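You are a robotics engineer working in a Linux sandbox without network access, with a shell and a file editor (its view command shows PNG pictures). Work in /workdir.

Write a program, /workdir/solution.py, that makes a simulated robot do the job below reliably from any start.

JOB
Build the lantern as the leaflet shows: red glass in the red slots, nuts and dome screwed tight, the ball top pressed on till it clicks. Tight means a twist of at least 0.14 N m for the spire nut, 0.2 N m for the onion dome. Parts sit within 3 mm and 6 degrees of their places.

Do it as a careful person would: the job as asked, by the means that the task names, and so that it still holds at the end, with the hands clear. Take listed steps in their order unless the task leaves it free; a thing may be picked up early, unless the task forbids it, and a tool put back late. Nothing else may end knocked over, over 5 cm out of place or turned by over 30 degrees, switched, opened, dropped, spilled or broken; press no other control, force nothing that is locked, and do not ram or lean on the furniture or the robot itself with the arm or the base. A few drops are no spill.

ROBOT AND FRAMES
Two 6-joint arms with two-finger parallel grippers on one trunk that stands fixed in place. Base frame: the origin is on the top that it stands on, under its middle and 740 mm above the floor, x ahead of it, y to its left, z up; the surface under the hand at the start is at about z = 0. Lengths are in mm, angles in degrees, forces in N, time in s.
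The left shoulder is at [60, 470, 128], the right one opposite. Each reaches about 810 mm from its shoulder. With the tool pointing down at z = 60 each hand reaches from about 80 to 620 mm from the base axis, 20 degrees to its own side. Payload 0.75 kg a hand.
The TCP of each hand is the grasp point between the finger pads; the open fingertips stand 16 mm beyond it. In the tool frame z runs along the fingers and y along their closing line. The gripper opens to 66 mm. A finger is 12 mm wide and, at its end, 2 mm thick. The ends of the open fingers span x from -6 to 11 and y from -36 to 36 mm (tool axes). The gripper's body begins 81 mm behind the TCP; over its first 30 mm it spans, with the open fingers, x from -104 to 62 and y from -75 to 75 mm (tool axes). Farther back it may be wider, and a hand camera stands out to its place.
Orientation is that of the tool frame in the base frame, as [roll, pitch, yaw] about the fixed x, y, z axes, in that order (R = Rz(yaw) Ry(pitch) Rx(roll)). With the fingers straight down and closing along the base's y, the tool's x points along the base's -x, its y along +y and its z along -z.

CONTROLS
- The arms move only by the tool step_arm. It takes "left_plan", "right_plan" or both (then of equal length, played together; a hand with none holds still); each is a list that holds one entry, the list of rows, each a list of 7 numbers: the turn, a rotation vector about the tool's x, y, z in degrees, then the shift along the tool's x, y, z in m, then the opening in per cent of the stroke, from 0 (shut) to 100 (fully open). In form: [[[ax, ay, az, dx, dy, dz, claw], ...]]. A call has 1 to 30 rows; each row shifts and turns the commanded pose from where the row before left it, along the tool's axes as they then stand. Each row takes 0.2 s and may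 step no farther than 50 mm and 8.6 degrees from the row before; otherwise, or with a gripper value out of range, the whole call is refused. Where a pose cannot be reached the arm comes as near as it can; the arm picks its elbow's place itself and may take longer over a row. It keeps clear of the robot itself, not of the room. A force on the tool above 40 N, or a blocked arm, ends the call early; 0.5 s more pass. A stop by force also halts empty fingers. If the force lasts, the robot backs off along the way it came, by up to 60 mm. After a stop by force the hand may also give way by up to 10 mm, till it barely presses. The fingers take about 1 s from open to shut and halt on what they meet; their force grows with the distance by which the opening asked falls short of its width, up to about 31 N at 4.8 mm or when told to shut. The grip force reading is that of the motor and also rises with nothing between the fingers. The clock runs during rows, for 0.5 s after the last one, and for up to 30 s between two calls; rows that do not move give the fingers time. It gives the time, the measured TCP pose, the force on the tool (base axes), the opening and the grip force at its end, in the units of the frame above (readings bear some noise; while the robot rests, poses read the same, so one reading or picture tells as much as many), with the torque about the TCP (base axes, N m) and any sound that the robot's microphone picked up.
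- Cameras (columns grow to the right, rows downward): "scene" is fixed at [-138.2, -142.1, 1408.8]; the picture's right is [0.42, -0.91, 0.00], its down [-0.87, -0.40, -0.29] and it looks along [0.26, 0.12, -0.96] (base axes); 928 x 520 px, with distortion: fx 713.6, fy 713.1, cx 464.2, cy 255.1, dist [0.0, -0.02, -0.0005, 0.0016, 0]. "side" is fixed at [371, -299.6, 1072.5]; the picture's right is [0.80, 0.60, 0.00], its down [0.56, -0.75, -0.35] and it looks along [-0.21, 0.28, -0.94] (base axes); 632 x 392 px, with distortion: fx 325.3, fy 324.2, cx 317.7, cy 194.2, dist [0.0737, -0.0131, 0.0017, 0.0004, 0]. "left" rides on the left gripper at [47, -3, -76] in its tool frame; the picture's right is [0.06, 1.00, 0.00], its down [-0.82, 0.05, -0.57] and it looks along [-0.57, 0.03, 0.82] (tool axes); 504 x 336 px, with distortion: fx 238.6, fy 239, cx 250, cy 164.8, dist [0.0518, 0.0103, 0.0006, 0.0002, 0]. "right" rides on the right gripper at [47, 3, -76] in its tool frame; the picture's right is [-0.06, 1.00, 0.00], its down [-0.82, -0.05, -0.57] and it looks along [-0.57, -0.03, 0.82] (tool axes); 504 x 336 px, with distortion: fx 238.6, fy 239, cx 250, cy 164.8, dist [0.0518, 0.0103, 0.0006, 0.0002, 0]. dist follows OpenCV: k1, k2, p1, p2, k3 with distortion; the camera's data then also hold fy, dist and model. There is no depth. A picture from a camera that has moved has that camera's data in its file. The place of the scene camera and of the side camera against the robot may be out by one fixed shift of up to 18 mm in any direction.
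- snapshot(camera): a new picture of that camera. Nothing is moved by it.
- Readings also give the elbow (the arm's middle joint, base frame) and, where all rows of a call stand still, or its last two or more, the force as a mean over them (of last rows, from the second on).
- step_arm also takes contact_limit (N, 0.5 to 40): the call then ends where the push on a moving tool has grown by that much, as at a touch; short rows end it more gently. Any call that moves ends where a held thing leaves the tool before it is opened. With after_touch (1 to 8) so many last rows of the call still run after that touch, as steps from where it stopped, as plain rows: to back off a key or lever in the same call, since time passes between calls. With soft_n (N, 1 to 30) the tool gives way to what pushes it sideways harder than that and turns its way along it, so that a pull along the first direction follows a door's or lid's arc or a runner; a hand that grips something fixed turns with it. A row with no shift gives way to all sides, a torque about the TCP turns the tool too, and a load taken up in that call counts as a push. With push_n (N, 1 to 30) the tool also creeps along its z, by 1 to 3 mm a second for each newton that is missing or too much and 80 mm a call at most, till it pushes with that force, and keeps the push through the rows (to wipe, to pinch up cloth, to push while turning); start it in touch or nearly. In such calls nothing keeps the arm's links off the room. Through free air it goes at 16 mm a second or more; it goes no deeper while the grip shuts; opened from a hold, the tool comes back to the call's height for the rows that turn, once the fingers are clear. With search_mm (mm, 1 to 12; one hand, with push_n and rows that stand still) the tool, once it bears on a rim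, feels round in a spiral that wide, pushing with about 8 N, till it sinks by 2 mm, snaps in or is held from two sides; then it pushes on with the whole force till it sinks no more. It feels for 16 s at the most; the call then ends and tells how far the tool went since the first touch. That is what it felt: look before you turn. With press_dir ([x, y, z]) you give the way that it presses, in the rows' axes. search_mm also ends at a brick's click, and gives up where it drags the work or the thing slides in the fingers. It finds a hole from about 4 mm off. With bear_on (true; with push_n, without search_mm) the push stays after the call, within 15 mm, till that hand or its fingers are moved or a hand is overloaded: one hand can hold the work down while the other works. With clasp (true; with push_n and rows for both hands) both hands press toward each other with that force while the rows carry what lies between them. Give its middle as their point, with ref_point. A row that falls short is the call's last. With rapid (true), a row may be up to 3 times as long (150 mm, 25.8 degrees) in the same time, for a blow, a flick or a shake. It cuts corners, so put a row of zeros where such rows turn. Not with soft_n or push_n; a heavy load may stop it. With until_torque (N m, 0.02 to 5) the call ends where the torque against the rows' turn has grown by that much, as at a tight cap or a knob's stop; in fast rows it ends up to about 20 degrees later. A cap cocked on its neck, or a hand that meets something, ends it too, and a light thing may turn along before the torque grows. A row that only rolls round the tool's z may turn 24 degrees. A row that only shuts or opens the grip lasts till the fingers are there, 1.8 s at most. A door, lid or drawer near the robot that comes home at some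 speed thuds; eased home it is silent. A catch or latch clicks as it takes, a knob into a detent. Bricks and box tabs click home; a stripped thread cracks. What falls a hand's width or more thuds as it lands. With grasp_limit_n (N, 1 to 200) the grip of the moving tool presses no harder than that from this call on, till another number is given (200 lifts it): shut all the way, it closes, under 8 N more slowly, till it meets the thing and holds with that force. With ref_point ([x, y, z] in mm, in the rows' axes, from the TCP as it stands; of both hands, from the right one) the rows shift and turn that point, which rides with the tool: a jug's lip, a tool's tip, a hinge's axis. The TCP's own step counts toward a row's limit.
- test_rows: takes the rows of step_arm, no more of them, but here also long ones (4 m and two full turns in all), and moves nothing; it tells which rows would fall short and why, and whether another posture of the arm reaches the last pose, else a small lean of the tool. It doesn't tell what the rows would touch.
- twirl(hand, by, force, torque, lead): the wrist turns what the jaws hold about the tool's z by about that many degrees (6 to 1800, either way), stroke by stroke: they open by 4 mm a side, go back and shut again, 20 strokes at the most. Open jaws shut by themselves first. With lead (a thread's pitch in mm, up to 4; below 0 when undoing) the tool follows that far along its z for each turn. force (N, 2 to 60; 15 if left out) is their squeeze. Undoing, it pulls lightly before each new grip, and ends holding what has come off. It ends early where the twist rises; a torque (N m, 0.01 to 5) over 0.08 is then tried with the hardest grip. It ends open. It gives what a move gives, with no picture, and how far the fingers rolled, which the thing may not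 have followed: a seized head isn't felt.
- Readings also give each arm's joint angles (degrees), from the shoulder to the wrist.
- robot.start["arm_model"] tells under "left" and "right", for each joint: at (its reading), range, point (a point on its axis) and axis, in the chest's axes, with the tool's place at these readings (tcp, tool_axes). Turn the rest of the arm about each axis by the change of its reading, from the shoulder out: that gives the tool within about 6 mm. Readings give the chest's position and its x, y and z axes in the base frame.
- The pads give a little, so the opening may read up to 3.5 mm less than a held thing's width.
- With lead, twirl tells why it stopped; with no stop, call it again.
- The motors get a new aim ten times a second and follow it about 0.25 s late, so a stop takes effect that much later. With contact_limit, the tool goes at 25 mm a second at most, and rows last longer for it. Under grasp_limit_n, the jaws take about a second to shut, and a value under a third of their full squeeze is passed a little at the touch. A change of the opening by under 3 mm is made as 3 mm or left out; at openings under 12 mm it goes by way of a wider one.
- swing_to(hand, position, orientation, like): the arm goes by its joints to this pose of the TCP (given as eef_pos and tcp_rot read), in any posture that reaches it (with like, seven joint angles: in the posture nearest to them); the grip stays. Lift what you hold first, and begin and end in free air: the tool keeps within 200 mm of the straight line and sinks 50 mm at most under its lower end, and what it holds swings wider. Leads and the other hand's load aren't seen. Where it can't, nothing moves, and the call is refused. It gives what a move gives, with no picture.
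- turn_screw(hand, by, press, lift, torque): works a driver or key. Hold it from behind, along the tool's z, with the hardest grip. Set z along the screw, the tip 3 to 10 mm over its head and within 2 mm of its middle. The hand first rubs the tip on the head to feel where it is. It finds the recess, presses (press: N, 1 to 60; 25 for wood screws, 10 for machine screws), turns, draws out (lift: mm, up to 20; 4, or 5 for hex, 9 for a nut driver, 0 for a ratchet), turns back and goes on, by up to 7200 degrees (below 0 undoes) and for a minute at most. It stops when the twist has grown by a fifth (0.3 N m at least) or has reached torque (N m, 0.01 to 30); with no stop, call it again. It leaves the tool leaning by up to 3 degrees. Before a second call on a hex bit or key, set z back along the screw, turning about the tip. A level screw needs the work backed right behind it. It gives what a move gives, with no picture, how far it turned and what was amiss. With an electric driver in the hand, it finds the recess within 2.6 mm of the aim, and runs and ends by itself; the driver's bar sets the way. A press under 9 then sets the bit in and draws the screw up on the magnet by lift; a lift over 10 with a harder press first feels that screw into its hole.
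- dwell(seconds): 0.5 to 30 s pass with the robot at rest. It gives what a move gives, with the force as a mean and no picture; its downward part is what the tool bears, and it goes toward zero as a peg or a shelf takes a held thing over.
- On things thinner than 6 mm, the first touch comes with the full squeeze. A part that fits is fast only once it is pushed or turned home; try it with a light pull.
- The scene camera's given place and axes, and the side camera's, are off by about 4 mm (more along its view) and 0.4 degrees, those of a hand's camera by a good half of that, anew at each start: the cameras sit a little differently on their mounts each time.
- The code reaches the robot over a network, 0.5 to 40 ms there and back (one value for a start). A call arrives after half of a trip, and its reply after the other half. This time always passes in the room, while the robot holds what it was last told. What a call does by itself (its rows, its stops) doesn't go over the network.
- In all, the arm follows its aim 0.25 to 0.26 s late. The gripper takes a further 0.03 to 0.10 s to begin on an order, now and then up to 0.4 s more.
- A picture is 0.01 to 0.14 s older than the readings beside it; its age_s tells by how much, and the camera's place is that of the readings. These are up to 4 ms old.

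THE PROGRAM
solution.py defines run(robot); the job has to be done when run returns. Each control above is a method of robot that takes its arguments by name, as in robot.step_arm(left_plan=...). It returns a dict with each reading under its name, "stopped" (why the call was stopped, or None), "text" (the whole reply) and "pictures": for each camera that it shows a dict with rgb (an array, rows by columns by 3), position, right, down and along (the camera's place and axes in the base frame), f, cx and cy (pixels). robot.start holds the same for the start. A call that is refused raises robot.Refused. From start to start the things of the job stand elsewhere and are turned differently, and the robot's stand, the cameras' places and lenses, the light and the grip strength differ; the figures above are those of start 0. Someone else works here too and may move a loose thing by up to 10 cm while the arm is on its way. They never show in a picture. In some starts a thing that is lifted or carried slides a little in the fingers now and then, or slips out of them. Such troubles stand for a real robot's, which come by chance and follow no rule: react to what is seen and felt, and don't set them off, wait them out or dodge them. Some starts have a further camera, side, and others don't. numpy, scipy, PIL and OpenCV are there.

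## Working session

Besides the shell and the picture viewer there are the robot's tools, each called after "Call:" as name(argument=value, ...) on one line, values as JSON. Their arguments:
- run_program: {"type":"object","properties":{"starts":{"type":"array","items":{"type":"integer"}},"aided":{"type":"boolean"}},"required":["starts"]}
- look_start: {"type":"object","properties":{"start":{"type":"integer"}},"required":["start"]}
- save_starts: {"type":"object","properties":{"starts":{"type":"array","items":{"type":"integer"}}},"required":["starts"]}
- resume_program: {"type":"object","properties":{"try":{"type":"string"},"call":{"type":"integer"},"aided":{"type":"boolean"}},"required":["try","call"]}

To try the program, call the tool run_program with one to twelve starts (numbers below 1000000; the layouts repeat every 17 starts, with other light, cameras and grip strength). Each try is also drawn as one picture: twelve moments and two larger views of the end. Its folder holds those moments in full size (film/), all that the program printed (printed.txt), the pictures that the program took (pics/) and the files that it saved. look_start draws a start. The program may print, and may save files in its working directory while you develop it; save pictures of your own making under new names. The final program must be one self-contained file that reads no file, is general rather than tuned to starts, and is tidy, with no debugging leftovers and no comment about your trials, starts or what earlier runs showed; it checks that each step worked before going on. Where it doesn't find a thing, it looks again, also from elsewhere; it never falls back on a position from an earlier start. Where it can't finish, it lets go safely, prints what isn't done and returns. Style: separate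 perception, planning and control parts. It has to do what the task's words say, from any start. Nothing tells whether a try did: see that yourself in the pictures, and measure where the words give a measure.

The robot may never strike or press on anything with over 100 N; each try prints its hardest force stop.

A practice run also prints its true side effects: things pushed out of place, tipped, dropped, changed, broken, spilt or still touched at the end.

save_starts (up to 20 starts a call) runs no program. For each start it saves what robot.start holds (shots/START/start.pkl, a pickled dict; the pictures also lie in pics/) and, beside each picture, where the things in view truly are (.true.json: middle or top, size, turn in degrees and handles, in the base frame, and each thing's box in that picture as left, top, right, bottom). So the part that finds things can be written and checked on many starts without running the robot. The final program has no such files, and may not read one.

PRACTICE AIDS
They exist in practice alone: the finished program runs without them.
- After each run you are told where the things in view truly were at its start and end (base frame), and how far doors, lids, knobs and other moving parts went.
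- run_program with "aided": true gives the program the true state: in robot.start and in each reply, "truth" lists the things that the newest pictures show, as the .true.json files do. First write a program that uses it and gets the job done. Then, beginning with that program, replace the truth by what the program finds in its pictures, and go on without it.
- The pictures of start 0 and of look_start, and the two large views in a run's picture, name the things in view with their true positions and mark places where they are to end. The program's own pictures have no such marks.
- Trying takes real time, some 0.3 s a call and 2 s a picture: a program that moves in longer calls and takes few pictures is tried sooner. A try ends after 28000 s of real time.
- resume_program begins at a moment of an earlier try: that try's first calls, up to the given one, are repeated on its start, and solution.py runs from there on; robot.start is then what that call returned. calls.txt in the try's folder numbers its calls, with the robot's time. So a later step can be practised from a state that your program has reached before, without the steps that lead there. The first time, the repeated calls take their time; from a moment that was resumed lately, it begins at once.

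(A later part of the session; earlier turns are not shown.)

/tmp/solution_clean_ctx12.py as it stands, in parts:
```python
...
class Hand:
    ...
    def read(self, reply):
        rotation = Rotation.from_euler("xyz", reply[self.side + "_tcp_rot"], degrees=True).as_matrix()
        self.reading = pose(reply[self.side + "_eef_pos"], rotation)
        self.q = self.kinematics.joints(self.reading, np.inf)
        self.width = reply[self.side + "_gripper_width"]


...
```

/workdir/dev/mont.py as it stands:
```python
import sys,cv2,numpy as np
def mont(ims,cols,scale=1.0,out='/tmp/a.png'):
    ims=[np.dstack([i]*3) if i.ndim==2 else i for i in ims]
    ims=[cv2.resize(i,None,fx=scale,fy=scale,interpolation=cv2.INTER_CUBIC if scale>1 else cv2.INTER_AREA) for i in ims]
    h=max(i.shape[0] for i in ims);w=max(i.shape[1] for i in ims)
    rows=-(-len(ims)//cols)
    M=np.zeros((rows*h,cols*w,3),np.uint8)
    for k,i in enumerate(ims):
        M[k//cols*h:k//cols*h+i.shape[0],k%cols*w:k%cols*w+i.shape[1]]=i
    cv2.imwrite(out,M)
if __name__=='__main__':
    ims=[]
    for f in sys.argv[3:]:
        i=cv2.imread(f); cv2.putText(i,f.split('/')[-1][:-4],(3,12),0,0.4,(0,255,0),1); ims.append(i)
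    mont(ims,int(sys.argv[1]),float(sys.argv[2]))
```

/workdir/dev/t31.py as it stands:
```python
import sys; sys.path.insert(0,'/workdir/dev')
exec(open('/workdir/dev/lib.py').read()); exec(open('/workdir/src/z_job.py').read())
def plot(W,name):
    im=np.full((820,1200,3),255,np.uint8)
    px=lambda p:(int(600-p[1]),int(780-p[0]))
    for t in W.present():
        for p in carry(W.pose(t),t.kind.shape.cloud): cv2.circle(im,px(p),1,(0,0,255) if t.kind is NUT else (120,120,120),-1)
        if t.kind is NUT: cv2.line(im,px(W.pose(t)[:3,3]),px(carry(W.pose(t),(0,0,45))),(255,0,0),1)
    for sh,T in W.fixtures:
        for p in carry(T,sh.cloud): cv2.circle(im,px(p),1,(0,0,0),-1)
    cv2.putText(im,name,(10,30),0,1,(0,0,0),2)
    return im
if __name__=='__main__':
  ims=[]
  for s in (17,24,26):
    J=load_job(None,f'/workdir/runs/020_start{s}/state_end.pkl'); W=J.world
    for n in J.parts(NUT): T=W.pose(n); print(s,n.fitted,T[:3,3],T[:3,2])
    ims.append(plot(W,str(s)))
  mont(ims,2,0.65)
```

```bash
cd /workdir && export OMP_NUM_THREADS=1 OPENBLAS_NUM_THREADS=1; grep -n "" runs/033_start54/trace.txt | grep -B14 -A3 "noway374" | cut -c1-200; cat dev/state.py; cat > dev/t59.py <<'EOF'
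exec(open('/workdir/dev/t31.py').read().split("\nif __name__")[0])
def trace_exits(*a): pass
D=pickle.load(open('/workdir/runs/033_start54/state_noway374.pkl','rb')) if 0 else None
EOF
```

```text
401:[363 518s] DONE 9 panel [ 259.24 -100.97   63.61] 
402:[363 518s] CHECKPOINT done9 call 363
403:[363 518s] move panel left 4.88 tilt 20.00 grip 83 2.40 9 direct True [343.16 -59.97  16.73]
404:[366 525s] fit 366 panel rack match 0.76 n 162 cost 1.27 d [ 0.45 -0.21 -0.17  0.05  0.01  0.1 ]
405:[366 525s] fit 366 panel match 0.86 n 94 cost 1.71 d [-0.34  0.1   0.37  2.61 -0.09 -0.09]
406:[367 527s] settle 18 [-0.51 -0.78  1.54 -0.05 -0.37 -0.12] [0. 0. 0. 0. 0. 0.]
407:[368 528s] settle 8 [ 0.03 -0.17  0.21 -0.07 -0.34 -0.02] [ 0.36  0.55 -0.77  0.01  0.11  0.07]
408:[369 528s] fit 369 panel rack match 0.73 n 238 cost 0.97 d [-0.18  0.17 -0.27  0.06  0.02  0.07]
409:[369 528s] fit 369 panel match 0.79 n 145 cost 1.62 d [ 0.39  0.44  0.14  0.18 -0.14 -0.17]
410:[370 529s] settle 4 [ 0.04  0.32 -0.18  0.03  0.23  0.01] [ 0.36  0.55 -0.77  0.01  0.11  0.07]
411:[371 530s] settle 0.50 [ 0.19 -0.06  0.91 -0.11  0.18  0.05] [ 0.33  0.33 -0.68  0.01  0.04  0.06]
412:[372 531s] gripped panel 1.30 32.90 [1.3, -1.6, 7.5]
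413:[373 532s] lifted 1.30 [412.98 172.26  44.41]
414:[374 532s] rack after lift 0.73 0.74 187
415:[374 532s] CHECKPOINT noway374 call 374
416:[374 532s] PRINT Trouble: the left arm has no clear way.
417:[374 532s] TROUBLE the left arm has no clear way [414.46 174.4   91.34] ['insert', 'bring', '_travel2', 'travel'] 
418:[374 532s] CHECKPOINT trouble374 call 374


def save_state(L,name,**extra):
    W=L.world; nodes=[None]+list(W.hands.values())+W.things
    d=dict(x=W.x,P=W.P,things=[(t.kind.name,nodes.index(t.parent),t.rest,t.lost) for t in W.things],places=[t.place and (t.place.rest,t.place.entry,t.place.aside,t.place.stop) for t in W.things],walls=(W.far_wall,W.right_wall,W.left_edge),
           qs=[(h.q,h.width) for h in W.hands.values()],cams=[h.camera.rest for h in W.hands.values()],kin=[h.kinematics.__dict__ for h in W.hands.values()],arms=[(a.command,a.opening,a.trim) for a in L.arms],extra=extra,n=_T['n'],fitted=[t.fitted for t in W.things])
    if 'job' in _T: d['reds']=(_T['job'].red_slots,[W.things.index(p) for p in _T['job'].red_panels])
    pickle.dump(d,open(f'state_{name}.pkl','wb')); trace('CHECKPOINT',name,'call',_T['n'])
def load_state(robot,path):
    d=pickle.load(open(path,'rb')); s=int(path.split('start')[1].split('/')[0].split('_')[0].split('.')[0])
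    L=Lookout.__new__(Lookout); W=L.world=World(pickle.load(open(f'/workdir/shots/{s%17}/start.pkl','rb')))
    kinds={k.name:k for k in globals().values() if isinstance(k,Kind)}
    for t in d['things']: W.add(kinds[t[0]])
    nodes=[None]+list(W.hands.values())+W.things
    for t,(_,p,r,l) in zip(W.things,d['things']): t.parent,t.rest,t.lost=nodes[p],r,l
    for t,p in zip(W.things,d.get('places',[])): t.place=p and Place(t.parent,*p)
    for t,f in zip(W.things,d.get('fitted',[])): t.fitted=f
    W.x,W.P=d['x'],d['P']; W.far_wall,W.right_wall,W.left_edge=(*d['walls'],535)[:3]
    for h,c,k in zip(W.hands.values(),d['cams'],d['kin']):
        h.camera.rest=c; h.kinematics.__dict__.update(k)
        if robot and 'left_eef_pos' in robot.start: h.read(robot.start)
    if not robot:
        for h,(q,w) in zip(W.hands.values(),d.get('qs',[])): h.q,h.width=q,w
    if not robot: robot=type('R',(),{'start':{'left_eef_pos':0}})
    L.arms=[Arm(robot,W,s) for s in('left','right')]
    for a,(c,o,t) in zip(L.arms,d['arms']): a.command,a.opening,a.trim=c,o,t
    if robot and 'left_eef_pos' not in robot.start: L.arms[0].note(robot.dwell(seconds=0.5))
    for a in L.arms: a.relax()
    _T['n']=d['n']; _T['L']=L
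    return L,d['extra']
def load_job(robot,path):
    L,ex=load_state(robot,path); d=pickle.load(open(path,'rb')); W=L.world
    J=Job.__new__(Job); J.lookout,J.world=L,W; J.handler=Handler(L); J.fastener=Fastener(J.handler); J.base,J.leaflet=W.things[:2]; J.racks=W.things[2:4]
    J.red_slots,J.red_panels=d['reds'][0],[W.things[i] for i in d['reds'][1]]; _T['job']=J
    J.fit_all=lambda parts,places: Job.fit_all(J,parts,[q for q in places if not any(p.fitted and p.place.host is q.host and np.allclose(p.place.rest,q.rest) for p in parts)])
    return J
```

```bash
cd /workdir && cat src/j_fastening.py; grep -n "" runs/033_start59/trace.txt | sed -n '/DONE 19/,$p' | cut -c1-220 | head -150
```

```text
# ======================================================================================
# Skills: fastening
# ======================================================================================

STROKE = 165.0


class Thread:
    """How a part is screwed on.

    stride: the turn between two checks of the twist near the seat. step: the turn between them when tightening.
    tight: the twist reading, in N m, that counts as tight, with a margin. plenty: the one at which tightening ends.
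    aside: how far off the tool's axis the part is taken for tightening, as it creeps along the pads.
    """

    def __init__(self, stride, step, tight, plenty, aside):
        self.stride, self.step, self.tight, self.plenty, self.aside = stride, step, tight, plenty, aside


THREADS = {NUT: Thread(46, 8, 0.16, 0.24, 2.8), DOME: Thread(18, 4, 0.23, 0.33, 2.0)}


class Fastener:
    """Screws and presses parts home that sit at the start of their threads or pegs."""

    def __init__(self, handler):
        self.handler, self.lookout, self.world = handler, handler.lookout, handler.world

    def measure(self, arm, part):
        """The height of a part over its seat."""
        view = arm.view()
        self.handler.observe_host(view, part.parent, [part])
        if not self.lookout.observe(view, part, np.diag([0.1, 0.1, 1.0, 0.1, 0.1, 0]) ** 2):
            raise Missing(part, "on the lantern")
        return (self.world.pose(part) - part.place.pose(self.world))[2, 3]

    def over(self, arm, part):
        """The upright tool pose that grips a part with the wrist turned as it is."""
        x, y, z = self.world.pose(part)[:3, 3]
        return planar(x, y, heading(-arm.tool[:, 0]), z) @ part.grip.pose()

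    def regrip(self, arm, part, roll, aside=0.3):
        """Lets go, turns the wrist back and takes the part anew, with its axis this far off the tool's."""
        arm.release(part.grip)
        arm.roll(roll)
        height = self.measure(arm, part)
        arm.settle(self.over(arm, part) @ pose((-aside, 0, 0)), np.array([0, 0, 10.0]), [0.5], (1.0, 2.0, 3.0))
        arm.grip(0)
        self.handler.check_width(arm, part)
        trace("regrip", height, self.world.relative(part, arm.hand)[:3, 3])
        return height

    def run_down(self, arm, stride):
        """One stroke; tells whether it ended at a rising twist."""
        twists = []
        for angle in np.arange(STROKE, arm.hand.q[5] + 5, -stride)[::-1]:
            arm.roll(angle)
            twists.append(arm.twist)
            if arm.twist > 0.12:
                break
        trace("run", np.array(twists), arm.hand.width)
        return max(twists, default=0) > 0.12

    def tighten(self, arm, thread):
        """Turns on in small steps, till the twist is plenty or the pads slip; tells the twist that was reached."""
        twists, axis = [], pose((thread.aside, 0, 0))
        arm.relax()
        arm.play(arm.led([arm.goal]))
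        while len(twists) * thread.step < 64 and sum(twist > thread.plenty for twist in twists) < 2:
            arm.play([arm.command @ axis @ turn(2, thread.step) @ inverse(axis)])
            twists.append(arm.twist)
        trace("tighten", np.array(twists), arm.hand.width)
        return max(np.mean(twists[k:k + 3]) for k in range(max(len(twists) - 2, 1)))

    def screw(self, arm, part):
        """Screws a part down and tightens it; where the twist has little to spare, it does so up to three times."""
        thread, twists = THREADS[part.kind], []
        self.run_down(arm, thread.stride)
        for _ in range(16):
            height = self.regrip(arm, part, -STROKE)
            if self.run_down(arm, 165 if part.kind is NUT and height > 1.5 else thread.stride):
                self.regrip(arm, part, -30.0, thread.aside)
                twists.append(self.tighten(arm, thread))
                if max(twists) > thread.tight * (1.25 if len(twists) < 3 else 1):
                    return
                if len(twists) == 5:
                    break
        raise Failure(f"the {part.kind.name} doesn't get tight")

    @staticmethod
    def push_till_click(arm, forces):
        for force in [*forces, None]:
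            if "snap" in arm.sounds or "click" in arm.sounds:
                return True
            if force:
                arm.push(force)
                trace("push", force, arm.sounds, arm.hand.width)
        return False

    def on_top(self, arm, ball):
        """The tool pose with the fingertips on the ball's top; it leans about the ball's middle as far as the reach needs."""
        space, middle = Space(self.world, arm.hand, 0), carry(self.world.pose(ball), (0, 0, ball.grip.height))
        across = np.cross(unit((arm.kinematics.shoulder - middle) * (1, 1, 0)), DOWN)
        poses = [pose(middle) @ from_twist(np.r_[0, 0, 0, lean * across]) @ pose(-middle) @ lifted(self.over(arm, ball), 17.5)
                 for lean in range(0, 36, 5)]
        return next((T for T in poses if space.joints(lifted(T, 22)) is not None), poses[-1])

    def press(self, arm, ball):
        """Presses the ball till it clicks: held at first, then with the fingertips on its top."""
        if self.handler.holds(arm, ball.grip):
            if self.push_till_click(arm, (13, 16)):
                return
            self.handler.let_go(arm, ball)
        self.measure(arm, ball)
        arm.grip(12.5)
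        arm.settle(self.on_top(arm, ball), np.array([0, 0, FINGERTIP]), (18, 10.5, 4.5, 0), (0.8, 2.0, 3.0))
        clicked = self.push_till_click(arm, (16, 20, 25))
        arm.rise(10)
        if not clicked:
            raise Failure(f"the {ball.kind.name} doesn't click")

    def fasten(self, arm, part, move):
        self.lookout.use(arm)
        if not self.handler.holds(arm, part.grip):
            arm.travel(lifted(self.world.pose(part) @ move.hold, HOVER), part.grip.opening)
            if part.kind is not BALL:
                self.regrip(arm, part, arm.hand.q[5])
        (self.press if part.kind is BALL else self.screw)(arm, part)
        self.handler.let_go(arm, part)
1118:[1150 1414s] DONE 19 dome [258.07 -48.95 162.79] 
1119:[1150 1414s] CHECKPOINT done19 call 1150
1120:[1150 1414s] move ball right 2.68 tilt 0.00 grip 12 20 7 direct True [258.06 -48.95 182.79]
1121:[1152 1419s] fit 1152 ball match 0.65 n 36 cost 0.70 d [ 0.56 -0.13 -0.31 -0.01  0.02  0.  ]
1122:[1153 1420s] settle 18 [ 2.18 -1.55  0.32  0.15 -0.06 -0.45] [0. 0. 0. 0. 0. 0.]
1123:[1154 1421s] settle 8 [ 0.7  -0.45  0.3  -0.12  0.24 -0.17] [-1.53  1.08 -0.16 -0.05  0.02  0.27]
1124:[1155 1421s] fit 1155 ball match 0.92 n 54 cost 2.68 d [-0.44 -0.17  0.86  0.05 -0.01 -0.01]
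1125:[1156 1422s] settle 4 [ 0.56  0.31 -0.13 -0.11  0.17 -0.07] [-1.53  1.08 -0.16 -0.05  0.02  0.27]
1126:[1157 1423s] settle 0.50 [ 0.57  0.1  -0.23 -0.12  0.17 -0.07] [-1.92  0.87 -0.1  -0.01 -0.03  0.31]
1127:[1158 1424s] gripped ball 18.10 25.80 [4.5, 2.7, 9.3]
1128:[1159 1426s] REPLY step_arm stopped in row 3 (right hand): the held thing left the tool; the commanded pose is now the measured one
1129:[1159 1426s] PRINT The right arm stopped: stopped in row 3 (right hand): the held thing left the tool; the commanded pose is now the measured one
1130:[1160 1427s] lifted 0.00 [ 382.1  -201.43   30.73]
1131:[1160 1427s] PRINT Trouble: the ball is not in the right hand.
1132:[1160 1427s] TROUBLE the ball is not in the right hand [ 382.19 -201.37   41.73] ['take', 'check_width'] 
1133:[1160 1427s] CHECKPOINT trouble1160 call 1160
1134:[1168 1438s] fit 1164 base match 0.63 n 151 cost 1.54 d [-0.93  0.54 -0.13  0.01  0.04 -0.13]
1135:[1168 1438s] fit 1168 base match 0.60 n 216 cost 1.34 d [ 0.49 -0.26 -0.1   0.01  0.01 -0.23]
1136:[1168 1438s] review base [np.True_, np.True_]
1137:[1168 1438s] review column rack []
1138:[1168 1438s] fit 1164 panel rack match 0.73 n 115 cost 6.03 d [ 0.37 -1.74  1.26 -0.06 -0.1   0.1 ]
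1139:[1168 1438s] review panel rack [np.True_]
1140:[1168 1438s] patches [(0.96, (378.0), (-194.0))]
1141:[1172 1446s] identify [ 378.5  -193.74   10.  ] [('ball', (1.05), 1), ('nut', (0.98), 0), ('nut', (0.88), 1)]
1142:[1206 1492s] fit 1175 base match 0.66 n 220 cost 3.49 d [-0.1  -1.66  1.01 -0.11  0.05 -0.13]
1143:[1206 1492s] fit 1177 base match 0.61 n 221 cost 0.93 d [ 0.04 -0.15  0.38  0.02  0.01  0.14]
1144:[1206 1492s] fit 1179 base match 0.77 n 237 cost 1.35 d [ 0.1   0.45 -0.16  0.01 -0.01 -0.21]
1145:[1206 1492s] fit 1187 base match 0.73 n 246 cost 7.20 d [-0.52  1.15  0.4  -0.   -0.   -0.17]
1146:[1206 1492s] review base [np.True_, np.True_, np.True_, np.True_]
1147:[1206 1492s] fit 1177 column rack match 0.83 n 128 cost 1.35 d [ 0.56  0.38 -0.1   0.13 -0.03  0.05]
1148:[1206 1492s] fit 1179 column rack match 0.90 n 196 cost 3.73 d [ 0.51  0.73  0.29  0.13 -0.04 -0.02]
1149:[1206 1492s] fit 1181 column rack match 0.97 n 115 cost 2.50 d [-0.67  0.37 -0.26  0.04 -0.02  0.01]
1150:[1206 1492s] fit 1189 column rack match 0.94 n 206 cost 6.57 d [ 0.42 -1.32 -0.06 -0.07 -0.09 -0.03]
1151:[1206 1492s] review column rack [np.True_, np.True_, np.True_, np.True_]
1152:[1206 1492s] fit 1175 panel rack match 0.83 n 117 cost 2.70 d [-0.94  0.04  0.    0.01  0.01 -0.17]
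1153:[1206 1492s] fit 1177 panel rack match 0.85 n 258 cost 1.34 d [ 0.45 -0.06  0.26  0.02 -0.   -0.02]
1154:[1206 1492s] fit 1179 panel rack match 0.83 n 268 cost 0.75 d [ 0.36 -0.01 -0.03  0.02  0.01  0.06]
1155:[1206 1492s] fit 1181 panel rack match 0.86 n 256 cost 0.57 d [-0.3   0.22 -0.    0.03  0.    0.04]
1156:[1206 1492s] review panel rack [np.True_, np.True_, np.True_, np.True_]
1157:[1206 1492s] patches [(0.95, (380.0), (-193.0))]
1158:[1210 1499s] identify [ 380.08 -192.58   10.  ] [('ball', (1.1), 1), ('nut', (1.04), 0), ('nut', (1.02), 1)]
1159:[1210 1499s] fit 1208 ball match 0.43 n 28 cost 0.61 d [-0.24 -0.44 -0.49 -0.04  0.04  0.  ]
1160:[1210 1499s] fit 1210 ball match 0.22 n 41 cost 3.60 d [ 0.08  0.59 -0.67  0.04 -0.   -0.06]
1161:[1210 1499s] move ball right 3.03 tilt 0.00 grip 12 20 7 direct True [257.83 -49.99 182.78]
1162:[1212 1504s] fit 1212 ball match 0.32 n 37 cost 2.03 d [-0.48 -1.12 -0.6  -0.03  0.04  0.01]
1163:[1213 1506s] settle 18 [-0.38  1.07  2.83  0.36 -0.15 -0.18] [0. 0. 0. 0. 0. 0.]
1164:[1214 1507s] settle 8 [-1.07  0.6   0.26  0.2   0.01  0.2 ] [ 0.26 -0.75 -1.42 -0.11  0.05  0.11]
1165:[1215 1507s] fit 1215 ball match 0.70 n 54 cost 14.72 d [ 0.19  0.43 -2.17 -0.29 -0.18  0.01]
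1166:[1216 1508s] settle 4 [ 0.84 -1.1   0.3   0.07 -0.11  0.27] [ 0.26 -0.75 -1.42 -0.11  0.05  0.11]
1167:[1217 1508s] settle 0.50 [ 0.88  0.18  0.2   0.05 -0.12  0.16] [-0.32  0.02 -1.56 -0.13  0.08 -0.06]
1168:[1218 1510s] gripped ball 18.30 26.20 [4.2, 2.1, 8.7]
1169:[1219 1511s] lifted 18.30 [ 378.21 -193.11   30.89]
1170:[1221 1516s] settle 19.80 [-1.19  0.78 -2.52 -0.25  0.43 -0.05] [0. 0. 0. 0. 0. 0.]
1171:[1222 1516s] fit 1222 base None
1172:[1222 1516s] fit 1222 roof match 0.68 n 75 cost 2.76 d [-0.39 -0.64 -0.66  0.   -0.01 -0.1 ]
1173:[1222 1516s] fit 1222 dome match 0.78 n 114 cost 1.89 d [-0.03  0.43 -0.31  0.02 -0.06 -0.01]
1174:[1222 1516s] fit 1222 ball match 0.54 n 48 cost 9.61 d [-4.57  1.66 -9.07  0.3   1.76 -0.  ] LOOSE
1175:[1222 1516s] held 18.30 [-4.58  1.52 -9.01  0.31  1.76  0.  ]
1176:[1223 1517s] settle 16.30 [-1.25  1.27 -1.98 -0.01  0.26  0.06] [0. 0. 0. 0. 0. 0.]
1177:[1224 1518s] settle 13.30 [-0.32 -0.18 -1.51 -0.11 -0.03  0.03] [ 0.87 -0.89  0.99  0.   -0.08 -0.04]
1178:[1225 1518s] settle 10.80 [ 0.34 -0.96  1.29 -0.11 -0.03 -0.07] [ 1.1  -0.76  1.74  0.04 -0.07 -0.06]
1179:[1226 1519s] settle 10.40 [ 0.94 -0.04 -0.1   0.13 -0.21 -0.08] [ 0.86 -0.09  1.1   0.07 -0.06 -0.02]
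1180:[1227 1520s] settle 10.00 [ 0.67 -0.05  0.03  0.11 -0.07 -0.07] [ 0.2  -0.06  1.15  0.03  0.    0.03]
1181:[1228 1521s] settle 9.60 [ 0.01  0.33  0.13  0.11 -0.07  0.13] [-0.27 -0.03  1.13  0.    0.02  0.07]
1182:[1229 1522s] sink 1.80 reached 3.92 [-0.28 -0.38  2.12 -0.12  0.12  0.32] [9.1, 19.5, 6.9]
1183:[1230 1522s] sink -2.70 reached -1.45 [-0.2  -0.02  1.25 -0.2   0.18  0.31] [9.3, 20.9, 6.3]
1184:[1232 1526s] push 13  18.10
1185:[1234 1529s] push 16  18.00
1186:[1237 1532s] fit 1237 base None
1187:[1237 1532s] fit 1237 roof match 0.73 n 87 cost 10.28 d [-0.61 -0.27  1.02 -0.06  0.09  0.02]
1188:[1237 1532s] fit 1237 dome match 0.79 n 58 cost 9.24 d [ 0.34 -0.03  1.26  0.02 -0.05  0.  ]
1189:[1237 1532s] fit 1237 ball match 0.30 n 44 cost 2.76 d [-0.77 -1.51 -0.52  0.08 -0.15  0.  ]
1190:[1239 1534s] settle 18 [-0.54  1.29  2.05  0.25 -0.09  0.13] [0. 0. 0. 0. 0. 0.]
1191:[1240 1535s] settle 10.50 [ 0.57 -0.05 -2.86 -0.26  0.05 -0.01] [ 0.38 -0.9  -1.03 -0.08  0.03 -0.08]
1192:[1241 1536s] settle 4.50 [ 0.35 -0.94 -1.16 -0.26  0.06 -0.02] [-0.02 -0.87  0.4   0.    0.01 -0.07]
1193:[1242 1536s] settle 0 [ 0.89  0.    0.61 -0.1  -0.06 -0.03] [-0.26 -0.21  0.98  0.08 -0.01 -0.06]
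1194:[1243 1537s] settle -0.40 [-0.33 -0.45 -1.36 -0.26  0.06  0.07] [-0.89 -0.21  0.68  0.11  0.01 -0.04]
1195:[1245 1540s] push 16  12.00
1196:[1247 1544s] push 20  12.00
1197:[1249 1547s] push 25  11.80
1198:[1250 1548s] PRINT Trouble: the ball doesn't click.
1199:[1250 1548s] TROUBLE the ball doesn't click [259.02 -50.64 194.87] ['fasten', 'press'] 
1200:[1250 1548s] CHECKPOINT trouble1250 call 1250
1201:[1257 1561s] fit 1253 base match 0.55 n 297 cost 2.07 d [ 0.55  0.96  0.34  0.05 -0.05 -0.1 ]
1202:[1257 1561s] fit 1255 base match 0.67 n 361 cost 10.30 d [ 1.27 -0.71 -0.15 -0.06 -0.01  0.09]
1203:[1257 1561s] fit 1257 base match 0.58 n 295 cost 2.71 d [-0.75  0.01 -0.39  0.03  0.03  0.17]
1204:[1257 1561s] review base [np.True_, np.True_, np.True_]
1205:[1257 1561s] review column rack []
1206:[1257 1561s] fit 1253 panel rack match 0.67 n 308 cost 0.41 d [-0.12 -0.48  0.11  0.   -0.02 -0.03]
1207:[1257 1561s] fit 1255 panel rack match 0.70 n 179 cost 3.39 d [ 0.29 -0.9   0.06 -0.03 -0.01  0.04]
1208:[1257 1561s] fit 1257 panel rack match 0.72 n 238 cost 0.33 d [ 0.07  0.25  0.12 -0.04 -0.02 -0.03]
1209:[1257 1561s] review panel rack [np.True_, np.True_, np.True_]
1210:[1259 1564s] fit 1259 base None
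1211:[1259 1564s] fit 1259 roof match 0.70 n 90 cost 0.41 d [-0.07 -0.04  0.15 -0.01  0.01 -0.16]
1212:[1259 1564s] fit 1259 dome match 0.75 n 107 cost 0.79 d [ 0.04  0.32  0.11 -0.01 -0.02 -0.  ]
1213:[1259 1564s] fit 1259 ball match 0.27 n 37 cost 5.18 d [ 0.02  0.03  2.89 -0.02 -0.1   0.01]
1214:[1261 1567s] settle 18 [ 0.05  0.21 -2.83 -0.18  0.23  0.07] [0. 0. 0. 0. 0. 0.]
1215:[1262 1568s] settle 10.50 [-0.07 -0.09 -1.23 -0.17  0.24  0.05] [-0.03 -0.14  1.42  0.05 -0.07 -0.04]
1216:[1263 1568s] settle 4.50 [ 1.1  -0.62  0.05 -0.27 -0.06 -0.08] [ 0.01 -0.08  2.03  0.11 -0.14 -0.07]
1217:[1264 1569s] settle 0 [ 0.33  0.34  1.22 -0.05 -0.1   0.02] [-0.76  0.35  2.    0.19 -0.12 -0.03]
1218:[1266 1572s] push 16  12.20
1219:[1268 1576s] push 20  12.30
1220:[1270 1579s] push 25  12.20
1221:[1271 1580s] PRINT Trouble: the ball doesn't click.
1222:[1271 1580s] TROUBLE the ball doesn't click [258.98 -50.25 197.54] ['fasten', 'press'] 
1223:[1271 1580s] CHECKPOINT trouble1271 call 1271
1224:[1278 1594s] fit 1274 base match 0.56 n 313 cost 0.59 d [ 0.25 -0.09  0.23 -0.02 -0.02 -0.19]
1225:[1278 1594s] fit 1276 base match 0.62 n 265 cost 3.22 d [ 0.67 -0.25  0.16 -0.03 -0.01 -0.26]
1226:[1278 1594s] fit 1278 base match 0.60 n 305 cost 6.04 d [-0.81  0.91 -0.03  0.06 -0.02  0.1 ]
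1227:[1278 1594s] review base [np.True_, np.True_, np.True_]
1228:[1278 1594s] fit 1276 column rack match 0.96 n 116 cost 0.92 d [-0.26  0.56 -0.24 -0.02  0.01 -0.05]
1229:[1278 1594s] review column rack [np.True_]
1230:[1278 1594s] fit 1274 panel rack match 0.68 n 315 cost 1.18 d [ 0.16 -0.19  0.57 -0.   -0.07 -0.02]
1231:[1278 1594s] fit 1276 panel rack match 0.80 n 140 cost 2.54 d [-0.54 -0.59  0.13 -0.01 -0.06 -0.08]
1232:[1278 1594s] fit 1278 panel rack match 0.68 n 156 cost 2.72 d [-0.04  0.54 -0.55 -0.01 -0.01 -0.19]
1233:[1278 1594s] review panel rack [np.True_, np.True_, np.True_]
1234:[1280 1599s] fit 1280 base None
1235:[1280 1599s] fit 1280 roof match 0.68 n 91 cost 0.59 d [-0.45  0.07 -0.22  0.03  0.02  0.02]
1236:[1280 1599s] fit 1280 dome match 0.74 n 105 cost 0.29 d [ 0.03  0.16  0.15 -0.01 -0.03 -0.  ]
1237:[1280 1599s] fit 1280 ball match 0.29 n 37 cost 1.94 d [-0.39  0.1   1.73  0.01 -0.08 -0.01]
1238:[1282 1602s] settle 18 [ 1.11 -0.21  1.55 -0.16  0.09 -0.03] [0. 0. 0. 0. 0. 0.]
1239:[1283 1603s] settle 10.50 [ 0.35  0.24 -2.88  0.   -0.03 -0.07] [-0.78  0.15 -0.77  0.05 -0.03  0.02]
1240:[1284 1603s] settle 4.50 [ 0.13  0.23 -1.26 -0.08  0.03 -0.08] [-1.03 -0.02  0.67  0.05 -0.02  0.06]
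1241:[1285 1604s] settle 0 [-0.65 -0.45 -0.27  0.   -0.04 -0.09] [-1.12 -0.18  1.3   0.07 -0.02  0.11]
1242:[1287 1607s] push 16  11.80
1243:[1289 1611s] push 20  11.80
1244:[1291 1614s] push 25  11.80
1245:[1292 1615s] PRINT Trouble: the ball doesn't click.
1246:[1292 1615s] TROUBLE the ball doesn't click [258.62 -50.57 199.13] ['fasten', 'press'] 
1247:[1292 1615s] CHECKPOINT trouble1292 call 1292
1248:[1299 1629s] fit 1295 base match 0.57 n 313 cost 0.36 d [ 0.4   0.09  0.25  0.01 -0.04 -0.05]
1249:[1299 1629s] fit 1297 base match 0.63 n 262 cost 5.26 d [ 1.02 -0.08  0.08 -0.04 -0.02 -0.19]
1250:[1299 1629s] fit 1299 base match 0.61 n 305 cost 4.24 d [-0.93  0.34  0.01  0.06 -0.01  0.13]
1251:[1299 1629s] review base [np.True_, np.True_, np.True_]
1252:[1299 1629s] fit 1297 column rack match 0.97 n 114 cost 1.13 d [-0.32  0.65 -0.34 -0.02  0.02  0.02]
1253:[1299 1629s] review column rack [np.True_]
1254:[1299 1629s] fit 1295 panel rack match 0.69 n 311 cost 0.41 d [ 0.04 -0.01  0.28  0.01 -0.02  0.11]
1255:[1299 1629s] fit 1297 panel rack match 0.80 n 137 cost 1.28 d [-0.18 -0.36  0.29 -0.01 -0.06 -0.02]
1256:[1299 1629s] fit 1299 panel rack match 0.68 n 156 cost 1.43 d [-0.12  0.36 -0.31 -0.02 -0.01 -0.17]
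1257:[1299 1629s] review panel rack [np.True_, np.True_, np.True_]
1258:[1301 1634s] fit 1301 base None
1259:[1301 1634s] fit 1301 roof match 0.70 n 91 cost 1.78 d [-0.48 -0.08 -0.61  0.04  0.01  0.06]
1260:[1301 1634s] fit 1301 dome match 0.75 n 102 cost 0.35 d [ 0.   -0.06  0.26  0.   -0.04  0.  ]
1261:[1301 1634s] fit 1301 ball match 0.24 n 37 cost 2.20 d [-0.25 -0.29  1.43  0.1  -0.01  0.01]
1262:[1301 1634s] PRINT Trouble: the ball is not on the lantern.
1263:[1301 1634s] TROUBLE the ball is not on the lantern [258.83 -50.38 199.1 ] ['fasten', 'press', 'measure'] 
1264:[1301 1634s] CHECKPOINT trouble1301 call 1301
1265:[1306 1640s] fit 1304 ball match 0.14 n 31 cost 1.54 d [ 1.47 -0.66  1.11  0.03  0.01 -0.01]
1266:[1306 1640s] fit 1306 ball match 0.36 n 33 cost 4.88 d [-0.09  2.39 -2.65 -0.01  0.02  0.02]
1267:[1312 1652s] fit 1308 base match 0.59 n 290 cost 3.00 d [ 0.85  0.58  0.81  0.02 -0.14 -0.13]
```

```bash
cd /workdir/runs/033_start59 && python3 ../../dev/mont.py 3 0.5 f1155_ball.jpg f1208_ball.jpg f1210_ball.jpg f1215_ball.jpg f1222_ball.jpg f1237_ball.jpg f1259_ball.jpg f1304_ball.jpg f1306_ball.jpg
```

```text
(no output)
```

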